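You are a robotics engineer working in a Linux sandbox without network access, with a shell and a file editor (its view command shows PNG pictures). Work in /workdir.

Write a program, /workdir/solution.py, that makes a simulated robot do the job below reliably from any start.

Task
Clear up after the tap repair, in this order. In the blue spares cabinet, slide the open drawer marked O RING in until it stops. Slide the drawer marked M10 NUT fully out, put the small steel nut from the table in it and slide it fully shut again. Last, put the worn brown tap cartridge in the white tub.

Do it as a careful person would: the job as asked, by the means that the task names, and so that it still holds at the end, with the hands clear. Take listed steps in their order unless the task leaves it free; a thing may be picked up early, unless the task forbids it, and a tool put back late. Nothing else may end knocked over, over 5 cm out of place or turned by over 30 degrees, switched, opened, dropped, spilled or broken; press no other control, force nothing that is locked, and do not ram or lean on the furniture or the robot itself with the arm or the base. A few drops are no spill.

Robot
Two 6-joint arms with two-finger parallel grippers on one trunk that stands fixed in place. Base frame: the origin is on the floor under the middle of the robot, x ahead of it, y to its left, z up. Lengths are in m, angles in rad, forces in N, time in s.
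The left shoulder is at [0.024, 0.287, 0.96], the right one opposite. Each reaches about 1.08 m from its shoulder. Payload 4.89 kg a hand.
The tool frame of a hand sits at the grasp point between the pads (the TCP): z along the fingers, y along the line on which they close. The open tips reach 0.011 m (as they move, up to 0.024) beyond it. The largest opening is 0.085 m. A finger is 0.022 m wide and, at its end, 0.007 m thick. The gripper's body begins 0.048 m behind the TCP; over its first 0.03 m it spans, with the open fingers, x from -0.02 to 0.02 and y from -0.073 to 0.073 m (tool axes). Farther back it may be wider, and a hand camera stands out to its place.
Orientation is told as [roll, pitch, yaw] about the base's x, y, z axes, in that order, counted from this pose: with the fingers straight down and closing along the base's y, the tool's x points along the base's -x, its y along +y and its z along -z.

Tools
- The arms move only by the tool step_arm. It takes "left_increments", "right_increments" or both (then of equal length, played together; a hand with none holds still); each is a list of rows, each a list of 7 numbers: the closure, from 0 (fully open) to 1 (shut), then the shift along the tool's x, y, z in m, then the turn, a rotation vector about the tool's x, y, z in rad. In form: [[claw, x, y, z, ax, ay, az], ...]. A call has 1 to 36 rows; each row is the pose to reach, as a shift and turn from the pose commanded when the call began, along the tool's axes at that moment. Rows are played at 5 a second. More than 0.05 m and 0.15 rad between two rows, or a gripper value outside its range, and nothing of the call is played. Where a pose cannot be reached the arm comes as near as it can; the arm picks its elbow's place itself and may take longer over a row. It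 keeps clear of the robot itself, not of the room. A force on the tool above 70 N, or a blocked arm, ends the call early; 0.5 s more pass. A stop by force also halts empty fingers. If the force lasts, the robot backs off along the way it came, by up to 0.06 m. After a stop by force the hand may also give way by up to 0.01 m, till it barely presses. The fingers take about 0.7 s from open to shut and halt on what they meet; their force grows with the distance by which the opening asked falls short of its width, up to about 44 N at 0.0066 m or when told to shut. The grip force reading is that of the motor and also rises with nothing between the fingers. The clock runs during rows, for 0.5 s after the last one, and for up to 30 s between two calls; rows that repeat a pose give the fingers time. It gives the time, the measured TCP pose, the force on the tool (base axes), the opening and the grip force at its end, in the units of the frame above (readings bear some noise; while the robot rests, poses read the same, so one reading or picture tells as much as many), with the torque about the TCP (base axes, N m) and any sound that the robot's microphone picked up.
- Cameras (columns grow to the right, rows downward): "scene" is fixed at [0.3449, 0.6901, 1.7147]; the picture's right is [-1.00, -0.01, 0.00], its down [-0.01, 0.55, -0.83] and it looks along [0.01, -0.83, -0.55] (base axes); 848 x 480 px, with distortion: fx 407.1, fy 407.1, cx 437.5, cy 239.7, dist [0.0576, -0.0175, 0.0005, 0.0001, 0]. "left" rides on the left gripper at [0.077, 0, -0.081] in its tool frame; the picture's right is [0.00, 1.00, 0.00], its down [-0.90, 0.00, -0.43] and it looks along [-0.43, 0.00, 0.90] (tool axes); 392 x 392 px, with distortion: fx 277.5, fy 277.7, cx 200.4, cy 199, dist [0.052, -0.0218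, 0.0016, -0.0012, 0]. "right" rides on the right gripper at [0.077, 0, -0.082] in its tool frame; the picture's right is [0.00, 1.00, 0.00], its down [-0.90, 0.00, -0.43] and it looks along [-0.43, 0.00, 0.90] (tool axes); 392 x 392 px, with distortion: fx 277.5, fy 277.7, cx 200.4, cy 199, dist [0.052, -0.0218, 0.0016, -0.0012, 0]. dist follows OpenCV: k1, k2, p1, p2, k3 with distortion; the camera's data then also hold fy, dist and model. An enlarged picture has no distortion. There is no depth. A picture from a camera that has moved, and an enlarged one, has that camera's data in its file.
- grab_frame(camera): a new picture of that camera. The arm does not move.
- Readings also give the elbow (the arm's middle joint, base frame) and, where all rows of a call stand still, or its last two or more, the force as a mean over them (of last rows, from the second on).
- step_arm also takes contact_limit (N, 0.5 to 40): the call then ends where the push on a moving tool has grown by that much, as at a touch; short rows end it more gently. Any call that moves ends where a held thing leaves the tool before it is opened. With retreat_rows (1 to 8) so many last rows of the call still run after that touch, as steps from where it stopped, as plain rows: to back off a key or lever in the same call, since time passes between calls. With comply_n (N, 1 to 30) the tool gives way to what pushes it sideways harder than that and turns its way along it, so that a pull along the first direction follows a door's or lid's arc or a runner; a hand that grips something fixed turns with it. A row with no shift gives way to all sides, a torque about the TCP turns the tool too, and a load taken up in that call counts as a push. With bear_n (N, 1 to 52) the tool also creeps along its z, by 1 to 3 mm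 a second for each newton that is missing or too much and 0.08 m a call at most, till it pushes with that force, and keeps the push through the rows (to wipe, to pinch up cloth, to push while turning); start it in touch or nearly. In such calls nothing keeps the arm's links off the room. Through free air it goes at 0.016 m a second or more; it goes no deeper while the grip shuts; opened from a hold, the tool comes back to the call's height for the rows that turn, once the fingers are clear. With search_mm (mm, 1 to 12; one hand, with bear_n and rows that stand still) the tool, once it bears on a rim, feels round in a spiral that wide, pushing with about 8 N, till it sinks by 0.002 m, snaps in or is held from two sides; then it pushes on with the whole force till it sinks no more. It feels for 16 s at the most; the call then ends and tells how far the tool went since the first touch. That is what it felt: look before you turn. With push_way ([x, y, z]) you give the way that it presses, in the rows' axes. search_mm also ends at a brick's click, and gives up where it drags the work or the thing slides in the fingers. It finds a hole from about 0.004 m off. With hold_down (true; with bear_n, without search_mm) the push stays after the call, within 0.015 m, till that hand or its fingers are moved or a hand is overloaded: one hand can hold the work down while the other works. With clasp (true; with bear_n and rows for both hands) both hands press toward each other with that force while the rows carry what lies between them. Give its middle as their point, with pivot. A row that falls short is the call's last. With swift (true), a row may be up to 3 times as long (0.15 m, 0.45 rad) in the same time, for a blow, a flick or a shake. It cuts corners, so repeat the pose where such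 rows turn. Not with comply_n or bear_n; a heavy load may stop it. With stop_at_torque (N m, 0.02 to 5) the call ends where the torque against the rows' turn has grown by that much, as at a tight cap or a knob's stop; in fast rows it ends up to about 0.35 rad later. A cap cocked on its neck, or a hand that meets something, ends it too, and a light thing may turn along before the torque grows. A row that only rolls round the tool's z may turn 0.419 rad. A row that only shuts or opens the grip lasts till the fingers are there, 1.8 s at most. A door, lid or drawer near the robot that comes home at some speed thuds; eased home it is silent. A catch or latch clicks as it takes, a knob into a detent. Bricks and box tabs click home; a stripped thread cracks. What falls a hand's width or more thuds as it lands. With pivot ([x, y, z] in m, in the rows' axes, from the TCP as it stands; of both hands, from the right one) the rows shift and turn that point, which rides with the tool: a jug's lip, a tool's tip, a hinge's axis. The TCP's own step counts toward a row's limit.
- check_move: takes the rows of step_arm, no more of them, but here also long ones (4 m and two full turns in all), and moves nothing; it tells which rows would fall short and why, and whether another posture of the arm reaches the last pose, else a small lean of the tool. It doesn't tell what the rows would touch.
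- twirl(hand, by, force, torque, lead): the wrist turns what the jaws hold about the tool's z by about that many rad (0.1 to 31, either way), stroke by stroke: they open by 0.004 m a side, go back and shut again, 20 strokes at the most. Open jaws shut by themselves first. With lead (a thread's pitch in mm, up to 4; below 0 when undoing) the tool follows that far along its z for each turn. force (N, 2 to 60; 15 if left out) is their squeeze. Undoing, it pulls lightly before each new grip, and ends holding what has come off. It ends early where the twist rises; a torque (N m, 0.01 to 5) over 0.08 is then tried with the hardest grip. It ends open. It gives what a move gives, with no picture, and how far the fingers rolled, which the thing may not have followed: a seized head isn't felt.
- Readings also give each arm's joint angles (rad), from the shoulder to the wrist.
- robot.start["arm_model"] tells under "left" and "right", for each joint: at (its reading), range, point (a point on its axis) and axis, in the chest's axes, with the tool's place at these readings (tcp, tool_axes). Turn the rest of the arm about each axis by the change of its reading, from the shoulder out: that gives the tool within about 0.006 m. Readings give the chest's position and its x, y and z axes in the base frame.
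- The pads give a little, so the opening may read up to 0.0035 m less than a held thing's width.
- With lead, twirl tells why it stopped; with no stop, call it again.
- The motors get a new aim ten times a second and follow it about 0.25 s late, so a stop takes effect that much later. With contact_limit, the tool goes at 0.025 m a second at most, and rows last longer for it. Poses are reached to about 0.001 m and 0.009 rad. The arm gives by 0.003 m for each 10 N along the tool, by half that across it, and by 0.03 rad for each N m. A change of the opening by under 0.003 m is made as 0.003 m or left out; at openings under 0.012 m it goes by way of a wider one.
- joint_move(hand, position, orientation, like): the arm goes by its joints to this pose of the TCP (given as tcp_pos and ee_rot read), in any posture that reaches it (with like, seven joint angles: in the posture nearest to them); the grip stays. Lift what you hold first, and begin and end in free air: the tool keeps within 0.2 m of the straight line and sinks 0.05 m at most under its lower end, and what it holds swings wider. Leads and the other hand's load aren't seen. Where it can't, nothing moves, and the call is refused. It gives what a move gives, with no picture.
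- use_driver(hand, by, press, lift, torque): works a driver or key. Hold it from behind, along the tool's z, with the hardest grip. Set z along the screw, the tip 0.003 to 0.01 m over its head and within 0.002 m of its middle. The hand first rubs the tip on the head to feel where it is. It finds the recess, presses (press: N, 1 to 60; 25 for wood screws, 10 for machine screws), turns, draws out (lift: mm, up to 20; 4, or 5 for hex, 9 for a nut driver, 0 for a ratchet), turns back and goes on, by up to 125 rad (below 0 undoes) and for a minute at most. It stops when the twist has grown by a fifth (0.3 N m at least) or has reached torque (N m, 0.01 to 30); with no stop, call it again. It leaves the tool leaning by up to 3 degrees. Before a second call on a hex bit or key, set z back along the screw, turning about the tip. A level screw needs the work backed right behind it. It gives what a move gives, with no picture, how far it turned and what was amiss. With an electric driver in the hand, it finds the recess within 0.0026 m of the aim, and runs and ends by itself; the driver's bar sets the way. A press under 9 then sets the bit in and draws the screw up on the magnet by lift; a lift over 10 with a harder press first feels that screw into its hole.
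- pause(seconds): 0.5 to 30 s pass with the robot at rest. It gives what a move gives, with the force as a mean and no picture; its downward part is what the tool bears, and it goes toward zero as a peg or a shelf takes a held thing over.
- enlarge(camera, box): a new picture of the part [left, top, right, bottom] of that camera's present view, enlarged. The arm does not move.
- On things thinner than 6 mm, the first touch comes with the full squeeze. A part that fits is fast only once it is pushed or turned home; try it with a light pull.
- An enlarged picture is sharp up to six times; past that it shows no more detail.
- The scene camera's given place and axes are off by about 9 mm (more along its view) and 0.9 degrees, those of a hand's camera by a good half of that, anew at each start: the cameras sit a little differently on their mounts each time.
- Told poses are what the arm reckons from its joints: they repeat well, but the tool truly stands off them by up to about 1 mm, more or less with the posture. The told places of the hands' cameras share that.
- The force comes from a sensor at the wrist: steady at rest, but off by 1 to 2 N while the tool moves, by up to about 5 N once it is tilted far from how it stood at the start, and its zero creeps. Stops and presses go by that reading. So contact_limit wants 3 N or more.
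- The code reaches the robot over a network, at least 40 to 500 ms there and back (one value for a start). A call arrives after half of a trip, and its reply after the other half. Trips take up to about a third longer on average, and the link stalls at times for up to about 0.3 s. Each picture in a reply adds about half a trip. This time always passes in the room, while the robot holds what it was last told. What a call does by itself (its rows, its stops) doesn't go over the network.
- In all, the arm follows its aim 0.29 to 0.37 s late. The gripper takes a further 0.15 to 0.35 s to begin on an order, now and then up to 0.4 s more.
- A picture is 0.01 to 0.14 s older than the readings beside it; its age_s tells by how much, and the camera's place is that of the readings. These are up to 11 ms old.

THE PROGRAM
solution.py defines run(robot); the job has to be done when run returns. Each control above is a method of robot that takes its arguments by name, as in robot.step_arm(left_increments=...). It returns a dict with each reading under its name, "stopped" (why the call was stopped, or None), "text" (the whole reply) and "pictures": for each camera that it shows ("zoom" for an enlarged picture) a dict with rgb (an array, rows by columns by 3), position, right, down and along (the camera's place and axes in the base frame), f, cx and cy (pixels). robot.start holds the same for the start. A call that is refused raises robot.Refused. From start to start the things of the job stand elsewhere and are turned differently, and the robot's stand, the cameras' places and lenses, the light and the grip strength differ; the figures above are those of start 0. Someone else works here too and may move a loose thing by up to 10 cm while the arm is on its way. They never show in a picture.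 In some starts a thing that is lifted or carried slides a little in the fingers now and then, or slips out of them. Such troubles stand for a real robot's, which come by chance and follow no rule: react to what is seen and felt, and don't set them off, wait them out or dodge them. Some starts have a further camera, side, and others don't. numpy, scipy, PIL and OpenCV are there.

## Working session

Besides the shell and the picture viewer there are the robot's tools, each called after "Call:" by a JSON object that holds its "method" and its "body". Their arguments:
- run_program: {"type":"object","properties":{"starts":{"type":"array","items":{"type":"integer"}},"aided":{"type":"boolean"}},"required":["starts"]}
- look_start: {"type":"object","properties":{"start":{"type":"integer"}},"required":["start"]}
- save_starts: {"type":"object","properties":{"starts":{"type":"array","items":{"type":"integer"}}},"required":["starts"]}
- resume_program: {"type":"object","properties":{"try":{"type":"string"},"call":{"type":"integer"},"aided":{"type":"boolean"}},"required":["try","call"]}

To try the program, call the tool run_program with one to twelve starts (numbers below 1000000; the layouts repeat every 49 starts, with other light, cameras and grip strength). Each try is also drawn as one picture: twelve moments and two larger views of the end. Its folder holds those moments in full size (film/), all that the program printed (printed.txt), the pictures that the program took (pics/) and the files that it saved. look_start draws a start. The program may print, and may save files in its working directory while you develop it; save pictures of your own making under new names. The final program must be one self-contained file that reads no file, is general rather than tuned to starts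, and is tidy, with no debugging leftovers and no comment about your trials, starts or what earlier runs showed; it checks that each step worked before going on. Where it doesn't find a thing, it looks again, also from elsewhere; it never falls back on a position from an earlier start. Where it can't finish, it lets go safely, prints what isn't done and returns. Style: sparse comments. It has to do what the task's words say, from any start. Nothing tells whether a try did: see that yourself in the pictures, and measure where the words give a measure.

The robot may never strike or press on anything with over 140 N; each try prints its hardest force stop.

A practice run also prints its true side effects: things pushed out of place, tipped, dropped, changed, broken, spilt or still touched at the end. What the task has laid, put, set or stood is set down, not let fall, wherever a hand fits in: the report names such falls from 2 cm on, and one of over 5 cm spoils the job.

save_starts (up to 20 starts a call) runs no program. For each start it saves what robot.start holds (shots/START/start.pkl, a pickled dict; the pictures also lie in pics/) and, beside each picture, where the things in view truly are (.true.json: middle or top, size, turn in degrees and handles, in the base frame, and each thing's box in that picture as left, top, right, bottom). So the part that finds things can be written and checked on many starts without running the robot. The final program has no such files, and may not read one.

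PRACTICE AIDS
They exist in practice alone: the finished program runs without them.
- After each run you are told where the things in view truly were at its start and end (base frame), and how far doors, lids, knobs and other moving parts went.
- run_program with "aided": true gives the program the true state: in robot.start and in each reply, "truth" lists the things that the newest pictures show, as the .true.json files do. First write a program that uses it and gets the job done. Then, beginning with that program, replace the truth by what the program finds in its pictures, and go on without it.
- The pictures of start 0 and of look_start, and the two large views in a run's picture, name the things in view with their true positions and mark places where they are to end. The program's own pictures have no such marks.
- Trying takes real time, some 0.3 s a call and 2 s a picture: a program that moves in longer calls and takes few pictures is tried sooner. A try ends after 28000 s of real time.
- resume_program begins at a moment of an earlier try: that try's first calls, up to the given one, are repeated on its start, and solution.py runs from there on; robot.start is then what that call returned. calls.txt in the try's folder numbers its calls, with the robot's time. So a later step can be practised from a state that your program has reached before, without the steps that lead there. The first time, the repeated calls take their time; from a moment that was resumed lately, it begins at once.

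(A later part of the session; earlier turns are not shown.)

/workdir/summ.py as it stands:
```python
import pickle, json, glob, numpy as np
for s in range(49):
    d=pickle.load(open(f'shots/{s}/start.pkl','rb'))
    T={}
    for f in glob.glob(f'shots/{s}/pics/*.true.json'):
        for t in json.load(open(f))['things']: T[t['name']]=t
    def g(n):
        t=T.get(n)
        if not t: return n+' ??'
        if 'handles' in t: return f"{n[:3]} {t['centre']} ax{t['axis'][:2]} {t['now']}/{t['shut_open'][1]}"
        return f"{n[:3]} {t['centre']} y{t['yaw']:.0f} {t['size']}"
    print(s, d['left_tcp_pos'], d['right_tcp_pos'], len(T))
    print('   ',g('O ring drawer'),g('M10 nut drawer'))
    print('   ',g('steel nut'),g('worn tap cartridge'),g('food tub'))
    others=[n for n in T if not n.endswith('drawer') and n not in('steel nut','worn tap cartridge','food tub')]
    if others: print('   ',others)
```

```bash
cd /workdir; sed -i "s/if 'handles' in t:/if 'centre' not in t: return str(t)\n        if 'handles' in t:/" summ.py; python3 summ.py | tail -n +84
cat > mont.py <<'E'
import sys, cv2, numpy as np
def mont(files, cols, out, scale=1.0, labels=None):
    ims=[cv2.imread(f) if isinstance(f,str) else f for f in files]
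    ims=[cv2.resize(i,None,fx=scale,fy=scale,interpolation=cv2.INTER_AREA if scale<1 else cv2.INTER_CUBIC) if i is not None else np.zeros((10,10,3),np.uint8) for i in ims]
    h=max(i.shape[0] for i in ims); w=max(i.shape[1] for i in ims)
    rows=(len(ims)+cols-1)//cols
    M=np.zeros((rows*h,cols*w,3),np.uint8)
    for k,i in enumerate(ims):
        r,c=divmod(k,cols); M[r*h:r*h+i.shape[0],c*w:c*w+i.shape[1]]=i
        if labels: cv2.putText(M,str(labels[k]),(c*w+3,r*h+16),0,0.55,(0,255,255),2)
    cv2.imwrite(out,M)
if __name__=='__main__':
    mont(sys.argv[4:],int(sys.argv[2]),sys.argv[1],float(sys.argv[3]),[f.split('/')[-1][:-4] if 'shots' not in f else f.split('/')[1] for f in sys.argv[4:]])
E
mkdir -p v; python3 mont.py v/a.png 2 1 shots/{0,1,2,3,4,5}/pics/000_scene.png;  python3 mont.py v/b.png 4 1 shots/{0,1,2,3,4,5,6,7,8,9,10,11}/pics/000_left.png
```

```text
    ['spray rose']
22 [0.3171, 0.2232, 1.472] [0.5128, -0.2819, 1.2293] 16
    O r [0.549, 0.2, 1.133] ax[-1.0, 0.0] 0.12/0.12 M10 [0.669, 0.07, 1.224] ax[-1.0, 0.0] 0.0/0.12
    ste [0.322, 0.225, 0.882] y5 [0.012, 0.012, 0.005] wor [0.493, 0.195, 0.891] y151 [0.078, 0.02, 0.022] foo [0.388, -0.036, 0.912] y-109 [0.156, 0.142, 0.065]
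    ['table foot', 'M10 nut']
23 [0.3431, 0.1806, 1.4716] [0.3493, -0.1692, 1.4714] 15
    O r [0.449, 0.1, 1.133] ax[-1.0, 0.0] 0.12/0.12 {'name': 'M10 nut drawer', 'top': [0.59, -0.03, 1.203], 'size': [0.108, 0.132], 'yaw': -90.0}
    ste [0.267, -0.009, 0.882] y79 [0.012, 0.012, 0.005] wor [0.201, 0.003, 0.891] y-119 [0.078, 0.02, 0.022] foo [0.264, -0.143, 0.912] y87 [0.156, 0.142, 0.065]
    ['cold tap cartridge']
24 [0.3431, 0.1819, 1.4715] [0.5127, -0.2815, 1.2302] 16
    O r [0.499, 0.15, 1.133] ax[-1.0, 0.0] 0.12/0.12 M10 [0.619, 0.02, 1.224] ax[-1.0, 0.0] 0.0/0.12
    ste [0.358, 0.131, 0.882] y87 [0.012, 0.012, 0.005] wor [0.305, 0.22, 0.891] y-165 [0.078, 0.02, 0.022] foo [0.39, -0.11, 0.912] y-90 [0.156, 0.142, 0.065]
25 [0.3457, 0.177, 1.4721] [0.5129, -0.282, 1.2294] 16
    O r [0.549, 0.15, 1.133] ax[-1.0, 0.0] 0.12/0.12 M10 [0.669, 0.02, 1.224] ax[-1.0, 0.0] 0.0/0.12
    ste [0.437, 0.104, 0.882] y74 [0.012, 0.012, 0.005] wor [0.318, -0.014, 0.891] y-141 [0.078, 0.02, 0.022] foo [0.45, -0.057, 0.912] y93 [0.156, 0.142, 0.065]
    ['table foot', 'M10 nut']
26 [0.3345, 0.1966, 1.4721] [0.3711, -0.1116, 1.4713] 16
    O r [0.549, 0.15, 1.133] ax[-1.0, 0.0] 0.12/0.12 M10 [0.669, 0.02, 1.224] ax[-1.0, 0.0] 0.0/0.12
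    ste [0.312, 0.221, 0.882] y-123 [0.012, 0.012, 0.005] wor [0.336, 0.128, 0.891] y161 [0.078, 0.02, 0.022] foo [0.436, -0.056, 0.912] y175 [0.156, 0.142, 0.065]
    ['O ring seal']
27 [0.3108, 0.2321, 1.4718] [0.5127, -0.2821, 1.229] 16
    O r [0.499, 0.2, 1.133] ax[-1.0, 0.0] 0.12/0.12 M10 [0.619, 0.07, 1.224] ax[-1.0, 0.0] 0.0/0.12
    ste [0.327, 0.226, 0.882] y-143 [0.012, 0.012, 0.005] wor [0.34, 0.089, 0.891] y-21 [0.078, 0.02, 0.022] foo [0.374, -0.054, 0.912] y34 [0.156, 0.142, 0.065]
28 [0.3456, 0.1761, 1.4718] [0.513, -0.2819, 1.2301] 16
    O r [0.449, 0.15, 1.133] ax[-1.0, 0.0] 0.12/0.12 M10 [0.569, 0.02, 1.224] ax[-1.0, 0.0] 0.0/0.12
    ste [0.206, 0.128, 0.882] y22 [0.012, 0.012, 0.005] wor [0.326, 0.111, 0.891] y-42 [0.078, 0.02, 0.022] foo [0.332, -0.093, 0.912] y-150 [0.156, 0.142, 0.065]
    ['rinse jet', 'cold tap cartridge']
29 [0.35, 0.1674, 1.4719] [0.5129, -0.282, 1.2294] 15
    O r [0.499, 0.15, 1.133] ax[-1.0, 0.0] 0.12/0.12 M10 [0.619, 0.02, 1.224] ax[-1.0, 0.0] 0.0/0.12
    ste [0.41, 0.123, 0.882] y15 [0.012, 0.012, 0.005] wor [0.265, 0.07, 0.891] y-147 [0.078, 0.02, 0.022] foo [0.38, -0.076, 0.912] y-148 [0.156, 0.142, 0.065]
    ['table foot']
30 [0.3385, 0.1907, 1.472] [0.5123, -0.2819, 1.2293] 16
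    O r [0.449, 0.15, 1.133] ax[-1.0, 0.0] 0.12/0.12 M10 [0.569, 0.02, 1.224] ax[-1.0, 0.0] 0.0/0.12
    ste [0.293, 0.182, 0.882] y-4 [0.012, 0.012, 0.005] wor [0.218, 0.07, 0.891] y-47 [0.078, 0.02, 0.022] foo [0.28, -0.1, 0.912] y-52 [0.156, 0.142, 0.065]
    ['cold tap cartridge']
31 [0.3601, 0.1445, 1.4716] [0.3491, -0.1691, 1.471] 16
    O r [0.549, 0.1, 1.133] ax[-1.0, 0.0] 0.12/0.12 M10 [0.669, -0.03, 1.224] ax[-1.0, 0.0] 0.0/0.12
    ste [0.339, -0.121, 0.882] y-137 [0.012, 0.012, 0.005] wor [0.445, 0.066, 0.891] y66 [0.078, 0.02, 0.022] foo [0.46, -0.142, 0.912] y-87 [0.156, 0.142, 0.065]
    ['O ring seal']
32 [0.3114, 0.2321, 1.4722] [0.5126, -0.282, 1.2296] 16
    O r [0.499, 0.2, 1.133] ax[-1.0, 0.0] 0.12/0.12 M10 [0.619, 0.07, 1.224] ax[-1.0, 0.0] 0.0/0.12
    ste [0.264, 0.137, 0.882] y-38 [0.012, 0.012, 0.005] wor [0.268, -0.022, 0.891] y119 [0.078, 0.02, 0.022] foo [0.39, -0.06, 0.912] y-90 [0.156, 0.142, 0.065]
    ['M10 nut', 'rinse jet']
33 [0.3416, 0.1838, 1.4716] [0.3628, -0.137, 1.4723] 16
    O r [0.549, 0.15, 1.133] ax[-1.0, 0.0] 0.12/0.12 M10 [0.669, 0.02, 1.224] ax[-1.0, 0.0] 0.0/0.12
    ste [0.378, 0.2, 0.882] y8 [0.012, 0.012, 0.005] wor [0.472, 0.037, 0.891] y-160 [0.078, 0.02, 0.022] foo [0.4, -0.107, 0.912] y-2 [0.156, 0.142, 0.065]
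    ['O ring seal']
34 [0.3292, 0.2054, 1.4916] [0.3614, -0.1409, 1.4721] 15
    O r [0.499, 0.15, 1.133] ax[-1.0, 0.0] 0.12/0.12 M10 [0.619, 0.02, 1.224] ax[-1.0, 0.0] 0.0/0.12
    ste [0.445, 0.099, 0.882] y158 [0.012, 0.012, 0.005] wor [0.267, 0.026, 0.891] y66 [0.078, 0.02, 0.022] foo [0.395, -0.093, 0.912] y171 [0.156, 0.142, 0.065]
    ['spray rose']
35 [0.3299, 0.2049, 1.4718] [0.5129, -0.2821, 1.2296] 16
    O r [0.499, 0.15, 1.133] ax[-1.0, 0.0] 0.12/0.12 M10 [0.619, 0.02, 1.224] ax[-1.0, 0.0] 0.0/0.12
    ste [0.279, 0.181, 0.882] y144 [0.012, 0.012, 0.005] wor [0.265, 0.225, 0.891] y13 [0.078, 0.02, 0.022] foo [0.305, -0.082, 0.912] y-174 [0.156, 0.142, 0.065]
36 [0.2942, 0.2532, 1.4716] [0.5125, -0.282, 1.2294] 16
    O r [0.499, 0.2, 1.133] ax[-1.0, 0.0] 0.12/0.12 M10 [0.619, 0.07, 1.224] ax[-1.0, 0.0] 0.0/0.12
    ste [0.355, 0.088, 0.882] y-64 [0.012, 0.012, 0.005] wor [0.439, 0.141, 0.891] y117 [0.078, 0.02, 0.022] foo [0.333, -0.054, 0.912] y-84 [0.156, 0.142, 0.065]
37 [0.3547, 0.1587, 1.4714] [0.5125, -0.2823, 1.229] 16
    O r [0.499, 0.1, 1.133] ax[-1.0, 0.0] 0.12/0.12 M10 [0.619, -0.03, 1.224] ax[-1.0, 0.0] 0.0/0.12
    steel nut ?? wor [0.313, 0.167, 0.891] y128 [0.078, 0.02, 0.022] foo [0.382, -0.147, 0.912] y-80 [0.156, 0.142, 0.065]
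    ['cold tap cartridge']
38 [0.3217, 0.2172, 1.4721] [0.5127, -0.2821, 1.2296] 16
    O r [0.499, 0.2, 1.133] ax[-1.0, 0.0] 0.12/0.12 M10 [0.619, 0.07, 1.224] ax[-1.0, 0.0] 0.0/0.12
    ste [0.273, 0.125, 0.882] y149 [0.012, 0.012, 0.005] wor [0.284, 0.211, 0.891] y15 [0.078, 0.02, 0.022] foo [0.365, -0.045, 0.912] y168 [0.156, 0.142, 0.065]
    ['M10 nut']
39 [0.3072, 0.2372, 1.4715] [0.5126, -0.2819, 1.229] 16
    O r [0.499, 0.15, 1.133] ax[-1.0, 0.0] 0.12/0.12 M10 [0.619, 0.02, 1.224] ax[-1.0, 0.0] 0.0/0.12
    ste [0.317, 0.203, 0.882] y-169 [0.012, 0.012, 0.005] wor [0.261, 0.122, 0.891] y-19 [0.078, 0.02, 0.022] foo [0.311, -0.036, 0.912] y81 [0.156, 0.142, 0.065]
    ['rinse jet', 'fibre washer']
40 [0.3649, 0.1313, 1.471] [0.3569, -0.1516, 1.4719] 5
    O r [0.749, 0.1, 1.133] ax[-1.0, 0.0] 0.12/0.12 M10 [0.869, -0.03, 1.224] ax[-1.0, 0.0] 0.0/0.12
    ste [0.682, 0.111, 0.882] y-157 [0.012, 0.012, 0.005] wor [0.678, 0.011, 0.891] y-165 [0.078, 0.02, 0.022] foo [0.604, -0.138, 0.912] y176 [0.156, 0.142, 0.065]
41 [0.3481, 0.1708, 1.4719] [0.5127, -0.2812, 1.2298] 15
    O r [0.499, 0.15, 1.133] ax[-1.0, 0.0] 0.12/0.12 M10 [0.619, 0.02, 1.224] ax[-1.0, 0.0] 0.0/0.12
    ste [0.405, 0.008, 0.882] y-34 [0.012, 0.012, 0.005] wor [0.28, 0.072, 0.891] y70 [0.078, 0.02, 0.022] foo [0.37, -0.108, 0.912] y104 [0.156, 0.142, 0.065]
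    ['table foot']
42 [0.3275, 0.2075, 1.4716] [0.358, -0.1493, 1.4719] 15
    O r [0.499, 0.1, 1.133] ax[-1.0, 0.0] 0.12/0.12 M10 [0.619, -0.03, 1.224] ax[-1.0, 0.0] 0.0/0.12
    ste [0.401, 0.1, 0.882] y-158 [0.012, 0.012, 0.005] wor [0.307, 0.167, 0.891] y-151 [0.078, 0.02, 0.022] foo [0.316, -0.027, 0.912] y9 [0.156, 0.142, 0.065]
    ['spray rose']
43 [0.3681, 0.123, 1.4714] [0.344, -0.1795, 1.4717] 5
    O r [0.749, 0.1, 1.133] ax[-1.0, 0.0] 0.12/0.12 M10 [0.869, -0.03, 1.224] ax[-1.0, 0.0] 0.0/0.12
    ste [0.62, -0.051, 0.882] y178 [0.012, 0.012, 0.005] wor [0.533, -0.042, 0.891] y-12 [0.078, 0.02, 0.022] foo [0.64, -0.16, 0.912] y-90 [0.156, 0.142, 0.065]
44 [0.3365, 0.1932, 1.4719] [0.5128, -0.2824, 1.2295] 14
    O r [0.449, 0.15, 1.133] ax[-1.0, 0.0] 0.12/0.12 M10 [0.569, 0.02, 1.224] ax[-1.0, 0.0] 0.0/0.12
    ste [0.377, 0.004, 0.882] y-49 [0.012, 0.012, 0.005] wor [0.361, 0.11, 0.891] y-104 [0.078, 0.02, 0.022] foo [0.34, -0.11, 0.912] y-90 [0.156, 0.142, 0.065]
    ['spray rose', 'table foot']
45 [0.3613, 0.1428, 1.4716] [0.3704, -0.1158, 1.4717] 16
    O r [0.499, 0.1, 1.133] ax[-1.0, 0.0] 0.12/0.12 M10 [0.619, -0.03, 1.224] ax[-1.0, 0.0] 0.0/0.12
    ste [0.292, 0.094, 0.882] y31 [0.012, 0.012, 0.005] wor [0.262, 0.021, 0.891] y79 [0.078, 0.02, 0.022] foo [0.372, -0.08, 0.912] y-95 [0.156, 0.142, 0.065]
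    ['cold tap cartridge', 'spray rose']
46 [0.3342, 0.1975, 1.4718] [0.3692, -0.1191, 1.4714] 16
    O r [0.549, 0.15, 1.133] ax[-1.0, 0.0] 0.12/0.12 M10 [0.669, 0.02, 1.224] ax[-1.0, 0.0] 0.0/0.12
    ste [0.459, 0.157, 0.882] y75 [0.012, 0.012, 0.005] wor [0.365, 0.069, 0.891] y13 [0.078, 0.02, 0.022] foo [0.377, -0.084, 0.912] y59 [0.156, 0.142, 0.065]
    ['O ring seal']
47 [0.2924, 0.2553, 1.4719] [0.5129, -0.2818, 1.2295] 16
    O r [0.499, 0.2, 1.133] ax[-1.0, 0.0] 0.12/0.12 M10 [0.619, 0.07, 1.224] ax[-1.0, 0.0] 0.0/0.12
    ste [0.258, 0.243, 0.882] y-40 [0.012, 0.012, 0.005] wor [0.404, 0.16, 0.891] y178 [0.078, 0.02, 0.022] foo [0.297, 0.027, 0.912] y-13 [0.156, 0.142, 0.065]
    ['M10 nut', 'rinse jet']
48 [0.3365, 0.1931, 1.4717] [0.3639, -0.135, 1.4716] 16
    O r [0.449, 0.1, 1.133] ax[-1.0, 0.0] 0.12/0.12 M10 [0.569, -0.03, 1.224] ax[-1.0, 0.0] 0.0/0.12
    ste [0.337, 0.089, 0.882] y116 [0.012, 0.012, 0.005] wor [0.401, 0.005, 0.891] y135 [0.078, 0.02, 0.022] foo [0.262, -0.087, 0.912] y102 [0.156, 0.142, 0.065]
    ['cold tap cartridge', 'spray rose']
```

View /workdir/v/a.png

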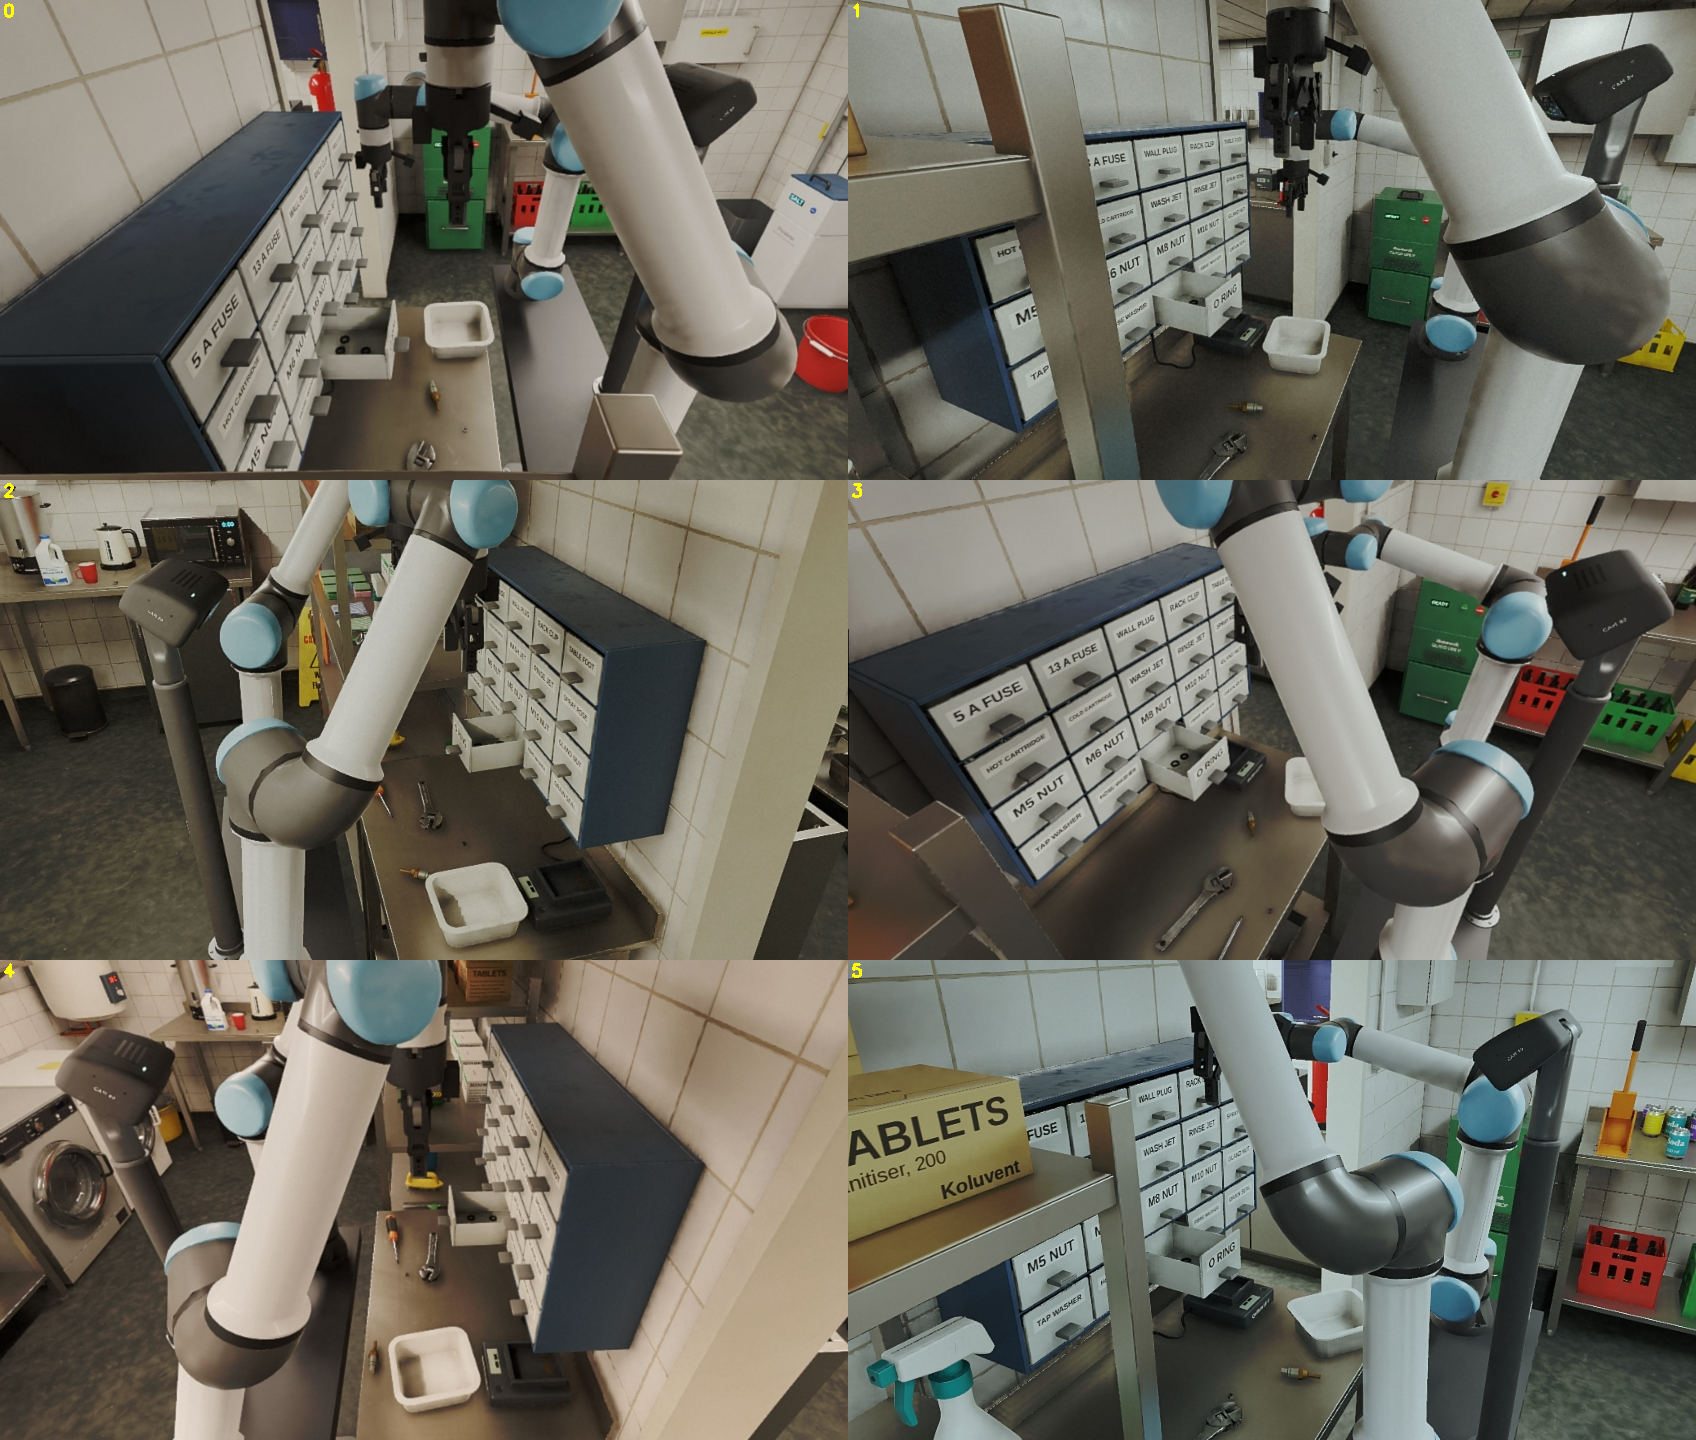

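View /workdir/v/b.png

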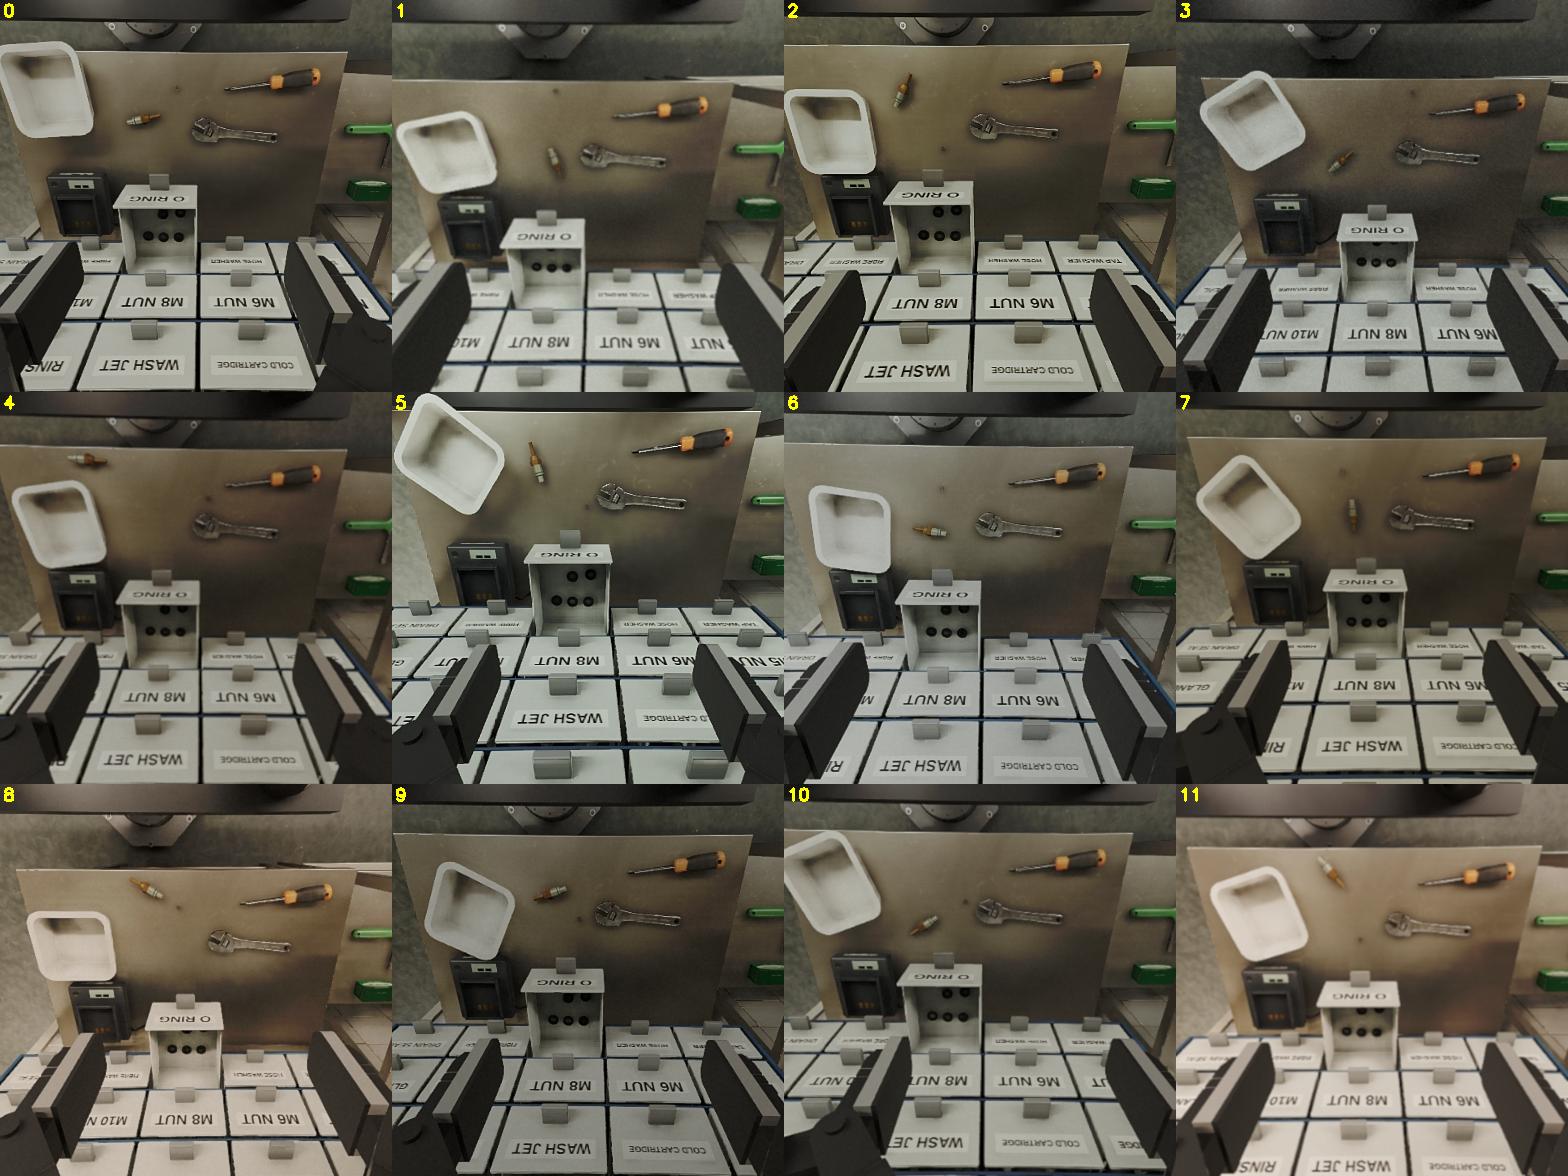

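```bash
cd /workdir; python3 mont.py v/a.png 2 1 shots/{40,43}/pics/000_scene.png shots/{40,43,1,2}/pics/000_side.png;  python3 mont.py v/b.png 4 1 shots/{40,43,31,37,23,18,14,47}/pics/000_left.png shots/{40,43,31,37}/pics/000_right.png; python3 - <<'E'
import json,glob
for s in (23,1,26,2):
    T={}
    for f in glob.glob(f'/workdir/shots/{s}/pics/*.true.json'):
        for t in json.load(open(f))['things']:
            if not t['name'].endswith('drawer') or 'centre' not in t: print(s,f[-20:],t)
E
```

```text
23 /000_scene.true.json {'name': 'steel nut', 'centre': [0.267, -0.009, 0.882], 'size': [0.012, 0.012, 0.005], 'yaw': 79.0, 'tilt': 0, 'foot_top_z': [0.88, 0.885]}
23 /000_scene.true.json {'name': 'M10 nut drawer', 'top': [0.59, -0.03, 1.203], 'size': [0.108, 0.132], 'yaw': -90.0}
23 /000_scene.true.json {'name': 'worn tap cartridge', 'centre': [0.201, 0.003, 0.891], 'size': [0.078, 0.02, 0.022], 'yaw': -119.0, 'tilt': 0, 'foot_top_z': [0.88, 0.902], 'box': [366, 358, 385, 383]}
23 /000_scene.true.json {'name': 'food tub', 'centre': [0.264, -0.143, 0.912], 'size': [0.156, 0.142, 0.065], 'yaw': 87.0, 'tilt': 0, 'foot_top_z': [0.88, 0.945], 'box': [361, 369, 442, 454]}
23 /000_scene.true.json {'name': 'cold tap cartridge', 'centre': [0.585, 0.201, 1.306], 'size': [0.078, 0.02, 0.022], 'yaw': 0.0, 'tilt': 0, 'foot_top_z': [1.295, 1.317]}
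23 /000_right.true.json {'name': 'steel nut', 'centre': [0.267, -0.009, 0.882], 'size': [0.012, 0.012, 0.005], 'yaw': 79.0, 'tilt': 0, 'foot_top_z': [0.88, 0.885], 'box': [274, 56, 281, 63]}
23 /000_right.true.json {'name': 'M10 nut drawer', 'top': [0.59, -0.03, 1.203], 'size': [0.108, 0.132], 'yaw': -90.0}
23 /000_right.true.json {'name': 'worn tap cartridge', 'centre': [0.201, 0.003, 0.891], 'size': [0.078, 0.02, 0.022], 'yaw': -119.0, 'tilt': 0, 'foot_top_z': [0.88, 0.902], 'box': [270, 7, 306, 35]}
23 /000_right.true.json {'name': 'food tub', 'centre': [0.264, -0.143, 0.912], 'size': [0.156, 0.142, 0.065], 'yaw': 87.0, 'tilt': 0, 'foot_top_z': [0.88, 0.945], 'box': [168, 3, 266, 104]}
23 /000_right.true.json {'name': 'cold tap cartridge', 'centre': [0.585, 0.201, 1.306], 'size': [0.078, 0.02, 0.022], 'yaw': 0.0, 'tilt': 0, 'foot_top_z': [1.295, 1.317]}
23 s/000_left.true.json {'name': 'steel nut', 'centre': [0.267, -0.009, 0.882], 'size': [0.012, 0.012, 0.005], 'yaw': 79.0, 'tilt': 0, 'foot_top_z': [0.88, 0.885], 'box': [111, 64, 116, 70]}
23 s/000_left.true.json {'name': 'M10 nut drawer', 'top': [0.59, -0.03, 1.203], 'size': [0.108, 0.132], 'yaw': -90.0}
23 s/000_left.true.json {'name': 'worn tap cartridge', 'centre': [0.201, 0.003, 0.891], 'size': [0.078, 0.02, 0.022], 'yaw': -119.0, 'tilt': 0, 'foot_top_z': [0.88, 0.902], 'box': [93, 17, 133, 43]}
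23 s/000_left.true.json {'name': 'food tub', 'centre': [0.264, -0.143, 0.912], 'size': [0.156, 0.142, 0.065], 'yaw': 87.0, 'tilt': 0, 'foot_top_z': [0.88, 0.945], 'box': [-2, 14, 87, 110]}
23 s/000_left.true.json {'name': 'cold tap cartridge', 'centre': [0.585, 0.201, 1.306], 'size': [0.078, 0.02, 0.022], 'yaw': 0.0, 'tilt': 0, 'foot_top_z': [1.295, 1.317], 'box': [211, 355, 226, 359]}
1 s/000_side.true.json {'name': 'steel nut', 'centre': [0.299, 0.144, 0.882], 'size': [0.012, 0.012, 0.005], 'yaw': -71.0, 'tilt': 0, 'foot_top_z': [0.88, 0.885]}
1 s/000_side.true.json {'name': 'worn tap cartridge', 'centre': [0.464, 0.136, 0.891], 'size': [0.078, 0.02, 0.022], 'yaw': -163.0, 'tilt': 0, 'foot_top_z': [0.88, 0.902], 'box': [394, 389, 427, 399]}
1 s/000_side.true.json {'name': 'food tub', 'centre': [0.426, -0.088, 0.912], 'size': [0.156, 0.142, 0.065], 'yaw': 102.0, 'tilt': 0, 'foot_top_z': [0.88, 0.945], 'box': [426, 324, 494, 375]}
1 s/000_side.true.json {'name': 'M10 nut', 'centre': [0.715, 0.049, 1.207], 'size': [0.019, 0.019, 0.007], 'yaw': -38.0, 'tilt': 0, 'foot_top_z': [1.204, 1.211]}
1 /000_scene.true.json {'name': 'steel nut', 'centre': [0.299, 0.144, 0.882], 'size': [0.012, 0.012, 0.005], 'yaw': -71.0, 'tilt': 0, 'foot_top_z': [0.88, 0.885], 'box': [463, 434, 470, 440]}
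1 /000_scene.true.json {'name': 'worn tap cartridge', 'centre': [0.464, 0.136, 0.891], 'size': [0.078, 0.02, 0.022], 'yaw': -163.0, 'tilt': 0, 'foot_top_z': [0.88, 0.902], 'box': [379, 401, 415, 413]}
1 /000_scene.true.json {'name': 'food tub', 'centre': [0.426, -0.088, 0.912], 'size': [0.156, 0.142, 0.065], 'yaw': 102.0, 'tilt': 0, 'foot_top_z': [0.88, 0.945], 'box': [414, 316, 482, 375]}
1 /000_scene.true.json {'name': 'M10 nut', 'centre': [0.715, 0.049, 1.207], 'size': [0.019, 0.019, 0.007], 'yaw': -38.0, 'tilt': 0, 'foot_top_z': [1.204, 1.211]}
1 /000_right.true.json {'name': 'steel nut', 'centre': [0.299, 0.144, 0.882], 'size': [0.012, 0.012, 0.005], 'yaw': -71.0, 'tilt': 0, 'foot_top_z': [0.88, 0.885]}
1 /000_right.true.json {'name': 'worn tap cartridge', 'centre': [0.464, 0.136, 0.891], 'size': [0.078, 0.02, 0.022], 'yaw': -163.0, 'tilt': 0, 'foot_top_z': [0.88, 0.902]}
1 /000_right.true.json {'name': 'food tub', 'centre': [0.426, -0.088, 0.912], 'size': [0.156, 0.142, 0.065], 'yaw': 102.0, 'tilt': 0, 'foot_top_z': [0.88, 0.945], 'box': [286, -2, 402, 135]}
1 /000_right.true.json {'name': 'M10 nut', 'centre': [0.715, 0.049, 1.207], 'size': [0.019, 0.019, 0.007], 'yaw': -38.0, 'tilt': 0, 'foot_top_z': [1.204, 1.211]}
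1 s/000_left.true.json {'name': 'steel nut', 'centre': [0.299, 0.144, 0.882], 'size': [0.012, 0.012, 0.005], 'yaw': -71.0, 'tilt': 0, 'foot_top_z': [0.88, 0.885]}
1 s/000_left.true.json {'name': 'worn tap cartridge', 'centre': [0.464, 0.136, 0.891], 'size': [0.078, 0.02, 0.022], 'yaw': -163.0, 'tilt': 0, 'foot_top_z': [0.88, 0.902], 'box': [156, 148, 171, 180]}
1 s/000_left.true.json {'name': 'food tub', 'centre': [0.426, -0.088, 0.912], 'size': [0.156, 0.142, 0.065], 'yaw': 102.0, 'tilt': 0, 'foot_top_z': [0.88, 0.945], 'box': [4, 110, 105, 193]}
1 s/000_left.true.json {'name': 'M10 nut', 'centre': [0.715, 0.049, 1.207], 'size': [0.019, 0.019, 0.007], 'yaw': -38.0, 'tilt': 0, 'foot_top_z': [1.204, 1.211], 'box': [94, 353, 100, 363]}
26 s/000_side.true.json {'name': 'steel nut', 'centre': [0.312, 0.221, 0.882], 'size': [0.012, 0.012, 0.005], 'yaw': -123.0, 'tilt': 0, 'foot_top_z': [0.88, 0.885], 'box': [500, 434, 506, 441]}
26 s/000_side.true.json {'name': 'worn tap cartridge', 'centre': [0.336, 0.128, 0.891], 'size': [0.078, 0.02, 0.022], 'yaw': 161.0, 'tilt': 0, 'foot_top_z': [0.88, 0.902], 'box': [466, 392, 502, 404]}
26 s/000_side.true.json {'name': 'food tub', 'centre': [0.436, -0.056, 0.912], 'size': [0.156, 0.142, 0.065], 'yaw': 175.0, 'tilt': 0, 'foot_top_z': [0.88, 0.945], 'box': [402, 297, 470, 358]}
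26 s/000_side.true.json {'name': 'O ring seal', 'centre': [0.542, 0.181, 1.114], 'size': [0.02, 0.02, 0.003], 'yaw': -144.0, 'tilt': 0, 'foot_top_z': [1.113, 1.116]}
26 /000_scene.true.json {'name': 'steel nut', 'centre': [0.312, 0.221, 0.882], 'size': [0.012, 0.012, 0.005], 'yaw': -123.0, 'tilt': 0, 'foot_top_z': [0.88, 0.885], 'box': [443, 435, 451, 443]}
26 /000_scene.true.json {'name': 'worn tap cartridge', 'centre': [0.336, 0.128, 0.891], 'size': [0.078, 0.02, 0.022], 'yaw': 161.0, 'tilt': 0, 'foot_top_z': [0.88, 0.902], 'box': [457, 384, 489, 415]}
26 /000_scene.true.json {'name': 'food tub', 'centre': [0.436, -0.056, 0.912], 'size': [0.156, 0.142, 0.065], 'yaw': 175.0, 'tilt': 0, 'foot_top_z': [0.88, 0.945], 'box': [434, 291, 543, 364]}
26 /000_scene.true.json {'name': 'O ring seal', 'centre': [0.542, 0.181, 1.114], 'size': [0.02, 0.02, 0.003], 'yaw': -144.0, 'tilt': 0, 'foot_top_z': [1.113, 1.116]}
26 /000_right.true.json {'name': 'steel nut', 'centre': [0.312, 0.221, 0.882], 'size': [0.012, 0.012, 0.005], 'yaw': -123.0, 'tilt': 0, 'foot_top_z': [0.88, 0.885], 'box': [353, 76, 360, 81]}
26 /000_right.true.json {'name': 'worn tap cartridge', 'centre': [0.336, 0.128, 0.891], 'size': [0.078, 0.02, 0.022], 'yaw': 161.0, 'tilt': 0, 'foot_top_z': [0.88, 0.902], 'box': [302, 71, 324, 110]}
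26 /000_right.true.json {'name': 'food tub', 'centre': [0.436, -0.056, 0.912], 'size': [0.156, 0.142, 0.065], 'yaw': 175.0, 'tilt': 0, 'foot_top_z': [0.88, 0.945], 'box': [188, 98, 270, 183]}
26 /000_right.true.json {'name': 'O ring seal', 'centre': [0.542, 0.181, 1.114], 'size': [0.02, 0.02, 0.003], 'yaw': -144.0, 'tilt': 0, 'foot_top_z': [1.113, 1.116], 'box': [363, 224, 375, 231]}
26 s/000_left.true.json {'name': 'steel nut', 'centre': [0.312, 0.221, 0.882], 'size': [0.012, 0.012, 0.005], 'yaw': -123.0, 'tilt': 0, 'foot_top_z': [0.88, 0.885]}
26 s/000_left.true.json {'name': 'worn tap cartridge', 'centre': [0.336, 0.128, 0.891], 'size': [0.078, 0.02, 0.022], 'yaw': 161.0, 'tilt': 0, 'foot_top_z': [0.88, 0.902], 'box': [165, 81, 179, 118]}
26 s/000_left.true.json {'name': 'food tub', 'centre': [0.436, -0.056, 0.912], 'size': [0.156, 0.142, 0.065], 'yaw': 175.0, 'tilt': 0, 'foot_top_z': [0.88, 0.945], 'box': [46, 107, 126, 188]}
26 s/000_left.true.json {'name': 'O ring seal', 'centre': [0.542, 0.181, 1.114], 'size': [0.02, 0.02, 0.003], 'yaw': -144.0, 'tilt': 0, 'foot_top_z': [1.113, 1.116], 'box': [187, 232, 198, 237]}
2 s/000_side.true.json {'name': 'steel nut', 'centre': [0.447, 0.081, 0.882], 'size': [0.012, 0.012, 0.005], 'yaw': 83.0, 'tilt': 0, 'foot_top_z': [0.88, 0.885], 'box': [380, 438, 386, 445]}
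2 s/000_side.true.json {'name': 'worn tap cartridge', 'centre': [0.315, 0.005, 0.891], 'size': [0.078, 0.02, 0.022], 'yaw': -32.0, 'tilt': 0, 'foot_top_z': [0.88, 0.902], 'box': [448, 414, 478, 445]}
2 s/000_side.true.json {'name': 'food tub', 'centre': [0.399, -0.142, 0.912], 'size': [0.156, 0.142, 0.065], 'yaw': 0.0, 'tilt': 0, 'foot_top_z': [0.88, 0.945], 'box': [401, 320, 486, 397]}
2 s/000_side.true.json {'name': 'cold tap cartridge', 'centre': [0.635, 0.201, 1.306], 'size': [0.078, 0.02, 0.022], 'yaw': 0.0, 'tilt': 0, 'foot_top_z': [1.295, 1.317], 'box': [178, 250, 190, 257]}
2 s/000_side.true.json {'name': 'spray rose', 'centre': [0.666, -0.188, 1.304], 'size': [0.029, 0.034, 0.018], 'yaw': -66.0, 'tilt': 0, 'foot_top_z': [1.295, 1.313]}
2 /000_scene.true.json {'name': 'steel nut', 'centre': [0.447, 0.081, 0.882], 'size': [0.012, 0.012, 0.005], 'yaw': 83.0, 'tilt': 0, 'foot_top_z': [0.88, 0.885], 'box': [461, 361, 467, 366]}
2 /000_scene.true.json {'name': 'worn tap cartridge', 'centre': [0.315, 0.005, 0.891], 'size': [0.078, 0.02, 0.022], 'yaw': -32.0, 'tilt': 0, 'foot_top_z': [0.88, 0.902], 'box': [400, 387, 432, 400]}
2 /000_scene.true.json {'name': 'food tub', 'centre': [0.399, -0.142, 0.912], 'size': [0.156, 0.142, 0.065], 'yaw': 0.0, 'tilt': 0, 'foot_top_z': [0.88, 0.945], 'box': [425, 382, 528, 468]}
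2 /000_scene.true.json {'name': 'cold tap cartridge', 'centre': [0.635, 0.201, 1.306], 'size': [0.078, 0.02, 0.022], 'yaw': 0.0, 'tilt': 0, 'foot_top_z': [1.295, 1.317]}
2 /000_scene.true.json {'name': 'spray rose', 'centre': [0.666, -0.188, 1.304], 'size': [0.029, 0.034, 0.018], 'yaw': -66.0, 'tilt': 0, 'foot_top_z': [1.295, 1.313]}
2 /000_right.true.json {'name': 'steel nut', 'centre': [0.447, 0.081, 0.882], 'size': [0.012, 0.012, 0.005], 'yaw': 83.0, 'tilt': 0, 'foot_top_z': [0.88, 0.885], 'box': [300, 141, 306, 147]}
2 /000_right.true.json {'name': 'worn tap cartridge', 'centre': [0.315, 0.005, 0.891], 'size': [0.078, 0.02, 0.022], 'yaw': -32.0, 'tilt': 0, 'foot_top_z': [0.88, 0.902], 'box': [265, 68, 292, 103]}
2 /000_right.true.json {'name': 'food tub', 'centre': [0.399, -0.142, 0.912], 'size': [0.156, 0.142, 0.065], 'yaw': 0.0, 'tilt': 0, 'foot_top_z': [0.88, 0.945], 'box': [172, 85, 251, 169]}
2 /000_right.true.json {'name': 'cold tap cartridge', 'centre': [0.635, 0.201, 1.306], 'size': [0.078, 0.02, 0.022], 'yaw': 0.0, 'tilt': 0, 'foot_top_z': [1.295, 1.317]}
2 /000_right.true.json {'name': 'spray rose', 'centre': [0.666, -0.188, 1.304], 'size': [0.029, 0.034, 0.018], 'yaw': -66.0, 'tilt': 0, 'foot_top_z': [1.295, 1.313], 'box': [180, 384, 187, 388]}
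2 s/000_left.true.json {'name': 'steel nut', 'centre': [0.447, 0.081, 0.882], 'size': [0.012, 0.012, 0.005], 'yaw': 83.0, 'tilt': 0, 'foot_top_z': [0.88, 0.885]}
2 s/000_left.true.json {'name': 'worn tap cartridge', 'centre': [0.315, 0.005, 0.891], 'size': [0.078, 0.02, 0.022], 'yaw': -32.0, 'tilt': 0, 'foot_top_z': [0.88, 0.902], 'box': [109, 72, 129, 108]}
2 s/000_left.true.json {'name': 'food tub', 'centre': [0.399, -0.142, 0.912], 'size': [0.156, 0.142, 0.065], 'yaw': 0.0, 'tilt': 0, 'foot_top_z': [0.88, 0.945], 'box': [-1, 89, 92, 174]}
2 s/000_left.true.json {'name': 'cold tap cartridge', 'centre': [0.635, 0.201, 1.306], 'size': [0.078, 0.02, 0.022], 'yaw': 0.0, 'tilt': 0, 'foot_top_z': [1.295, 1.317]}
2 s/000_left.true.json {'name': 'spray rose', 'centre': [0.666, -0.188, 1.304], 'size': [0.029, 0.034, 0.018], 'yaw': -66.0, 'tilt': 0, 'foot_top_z': [1.295, 1.313]}
```

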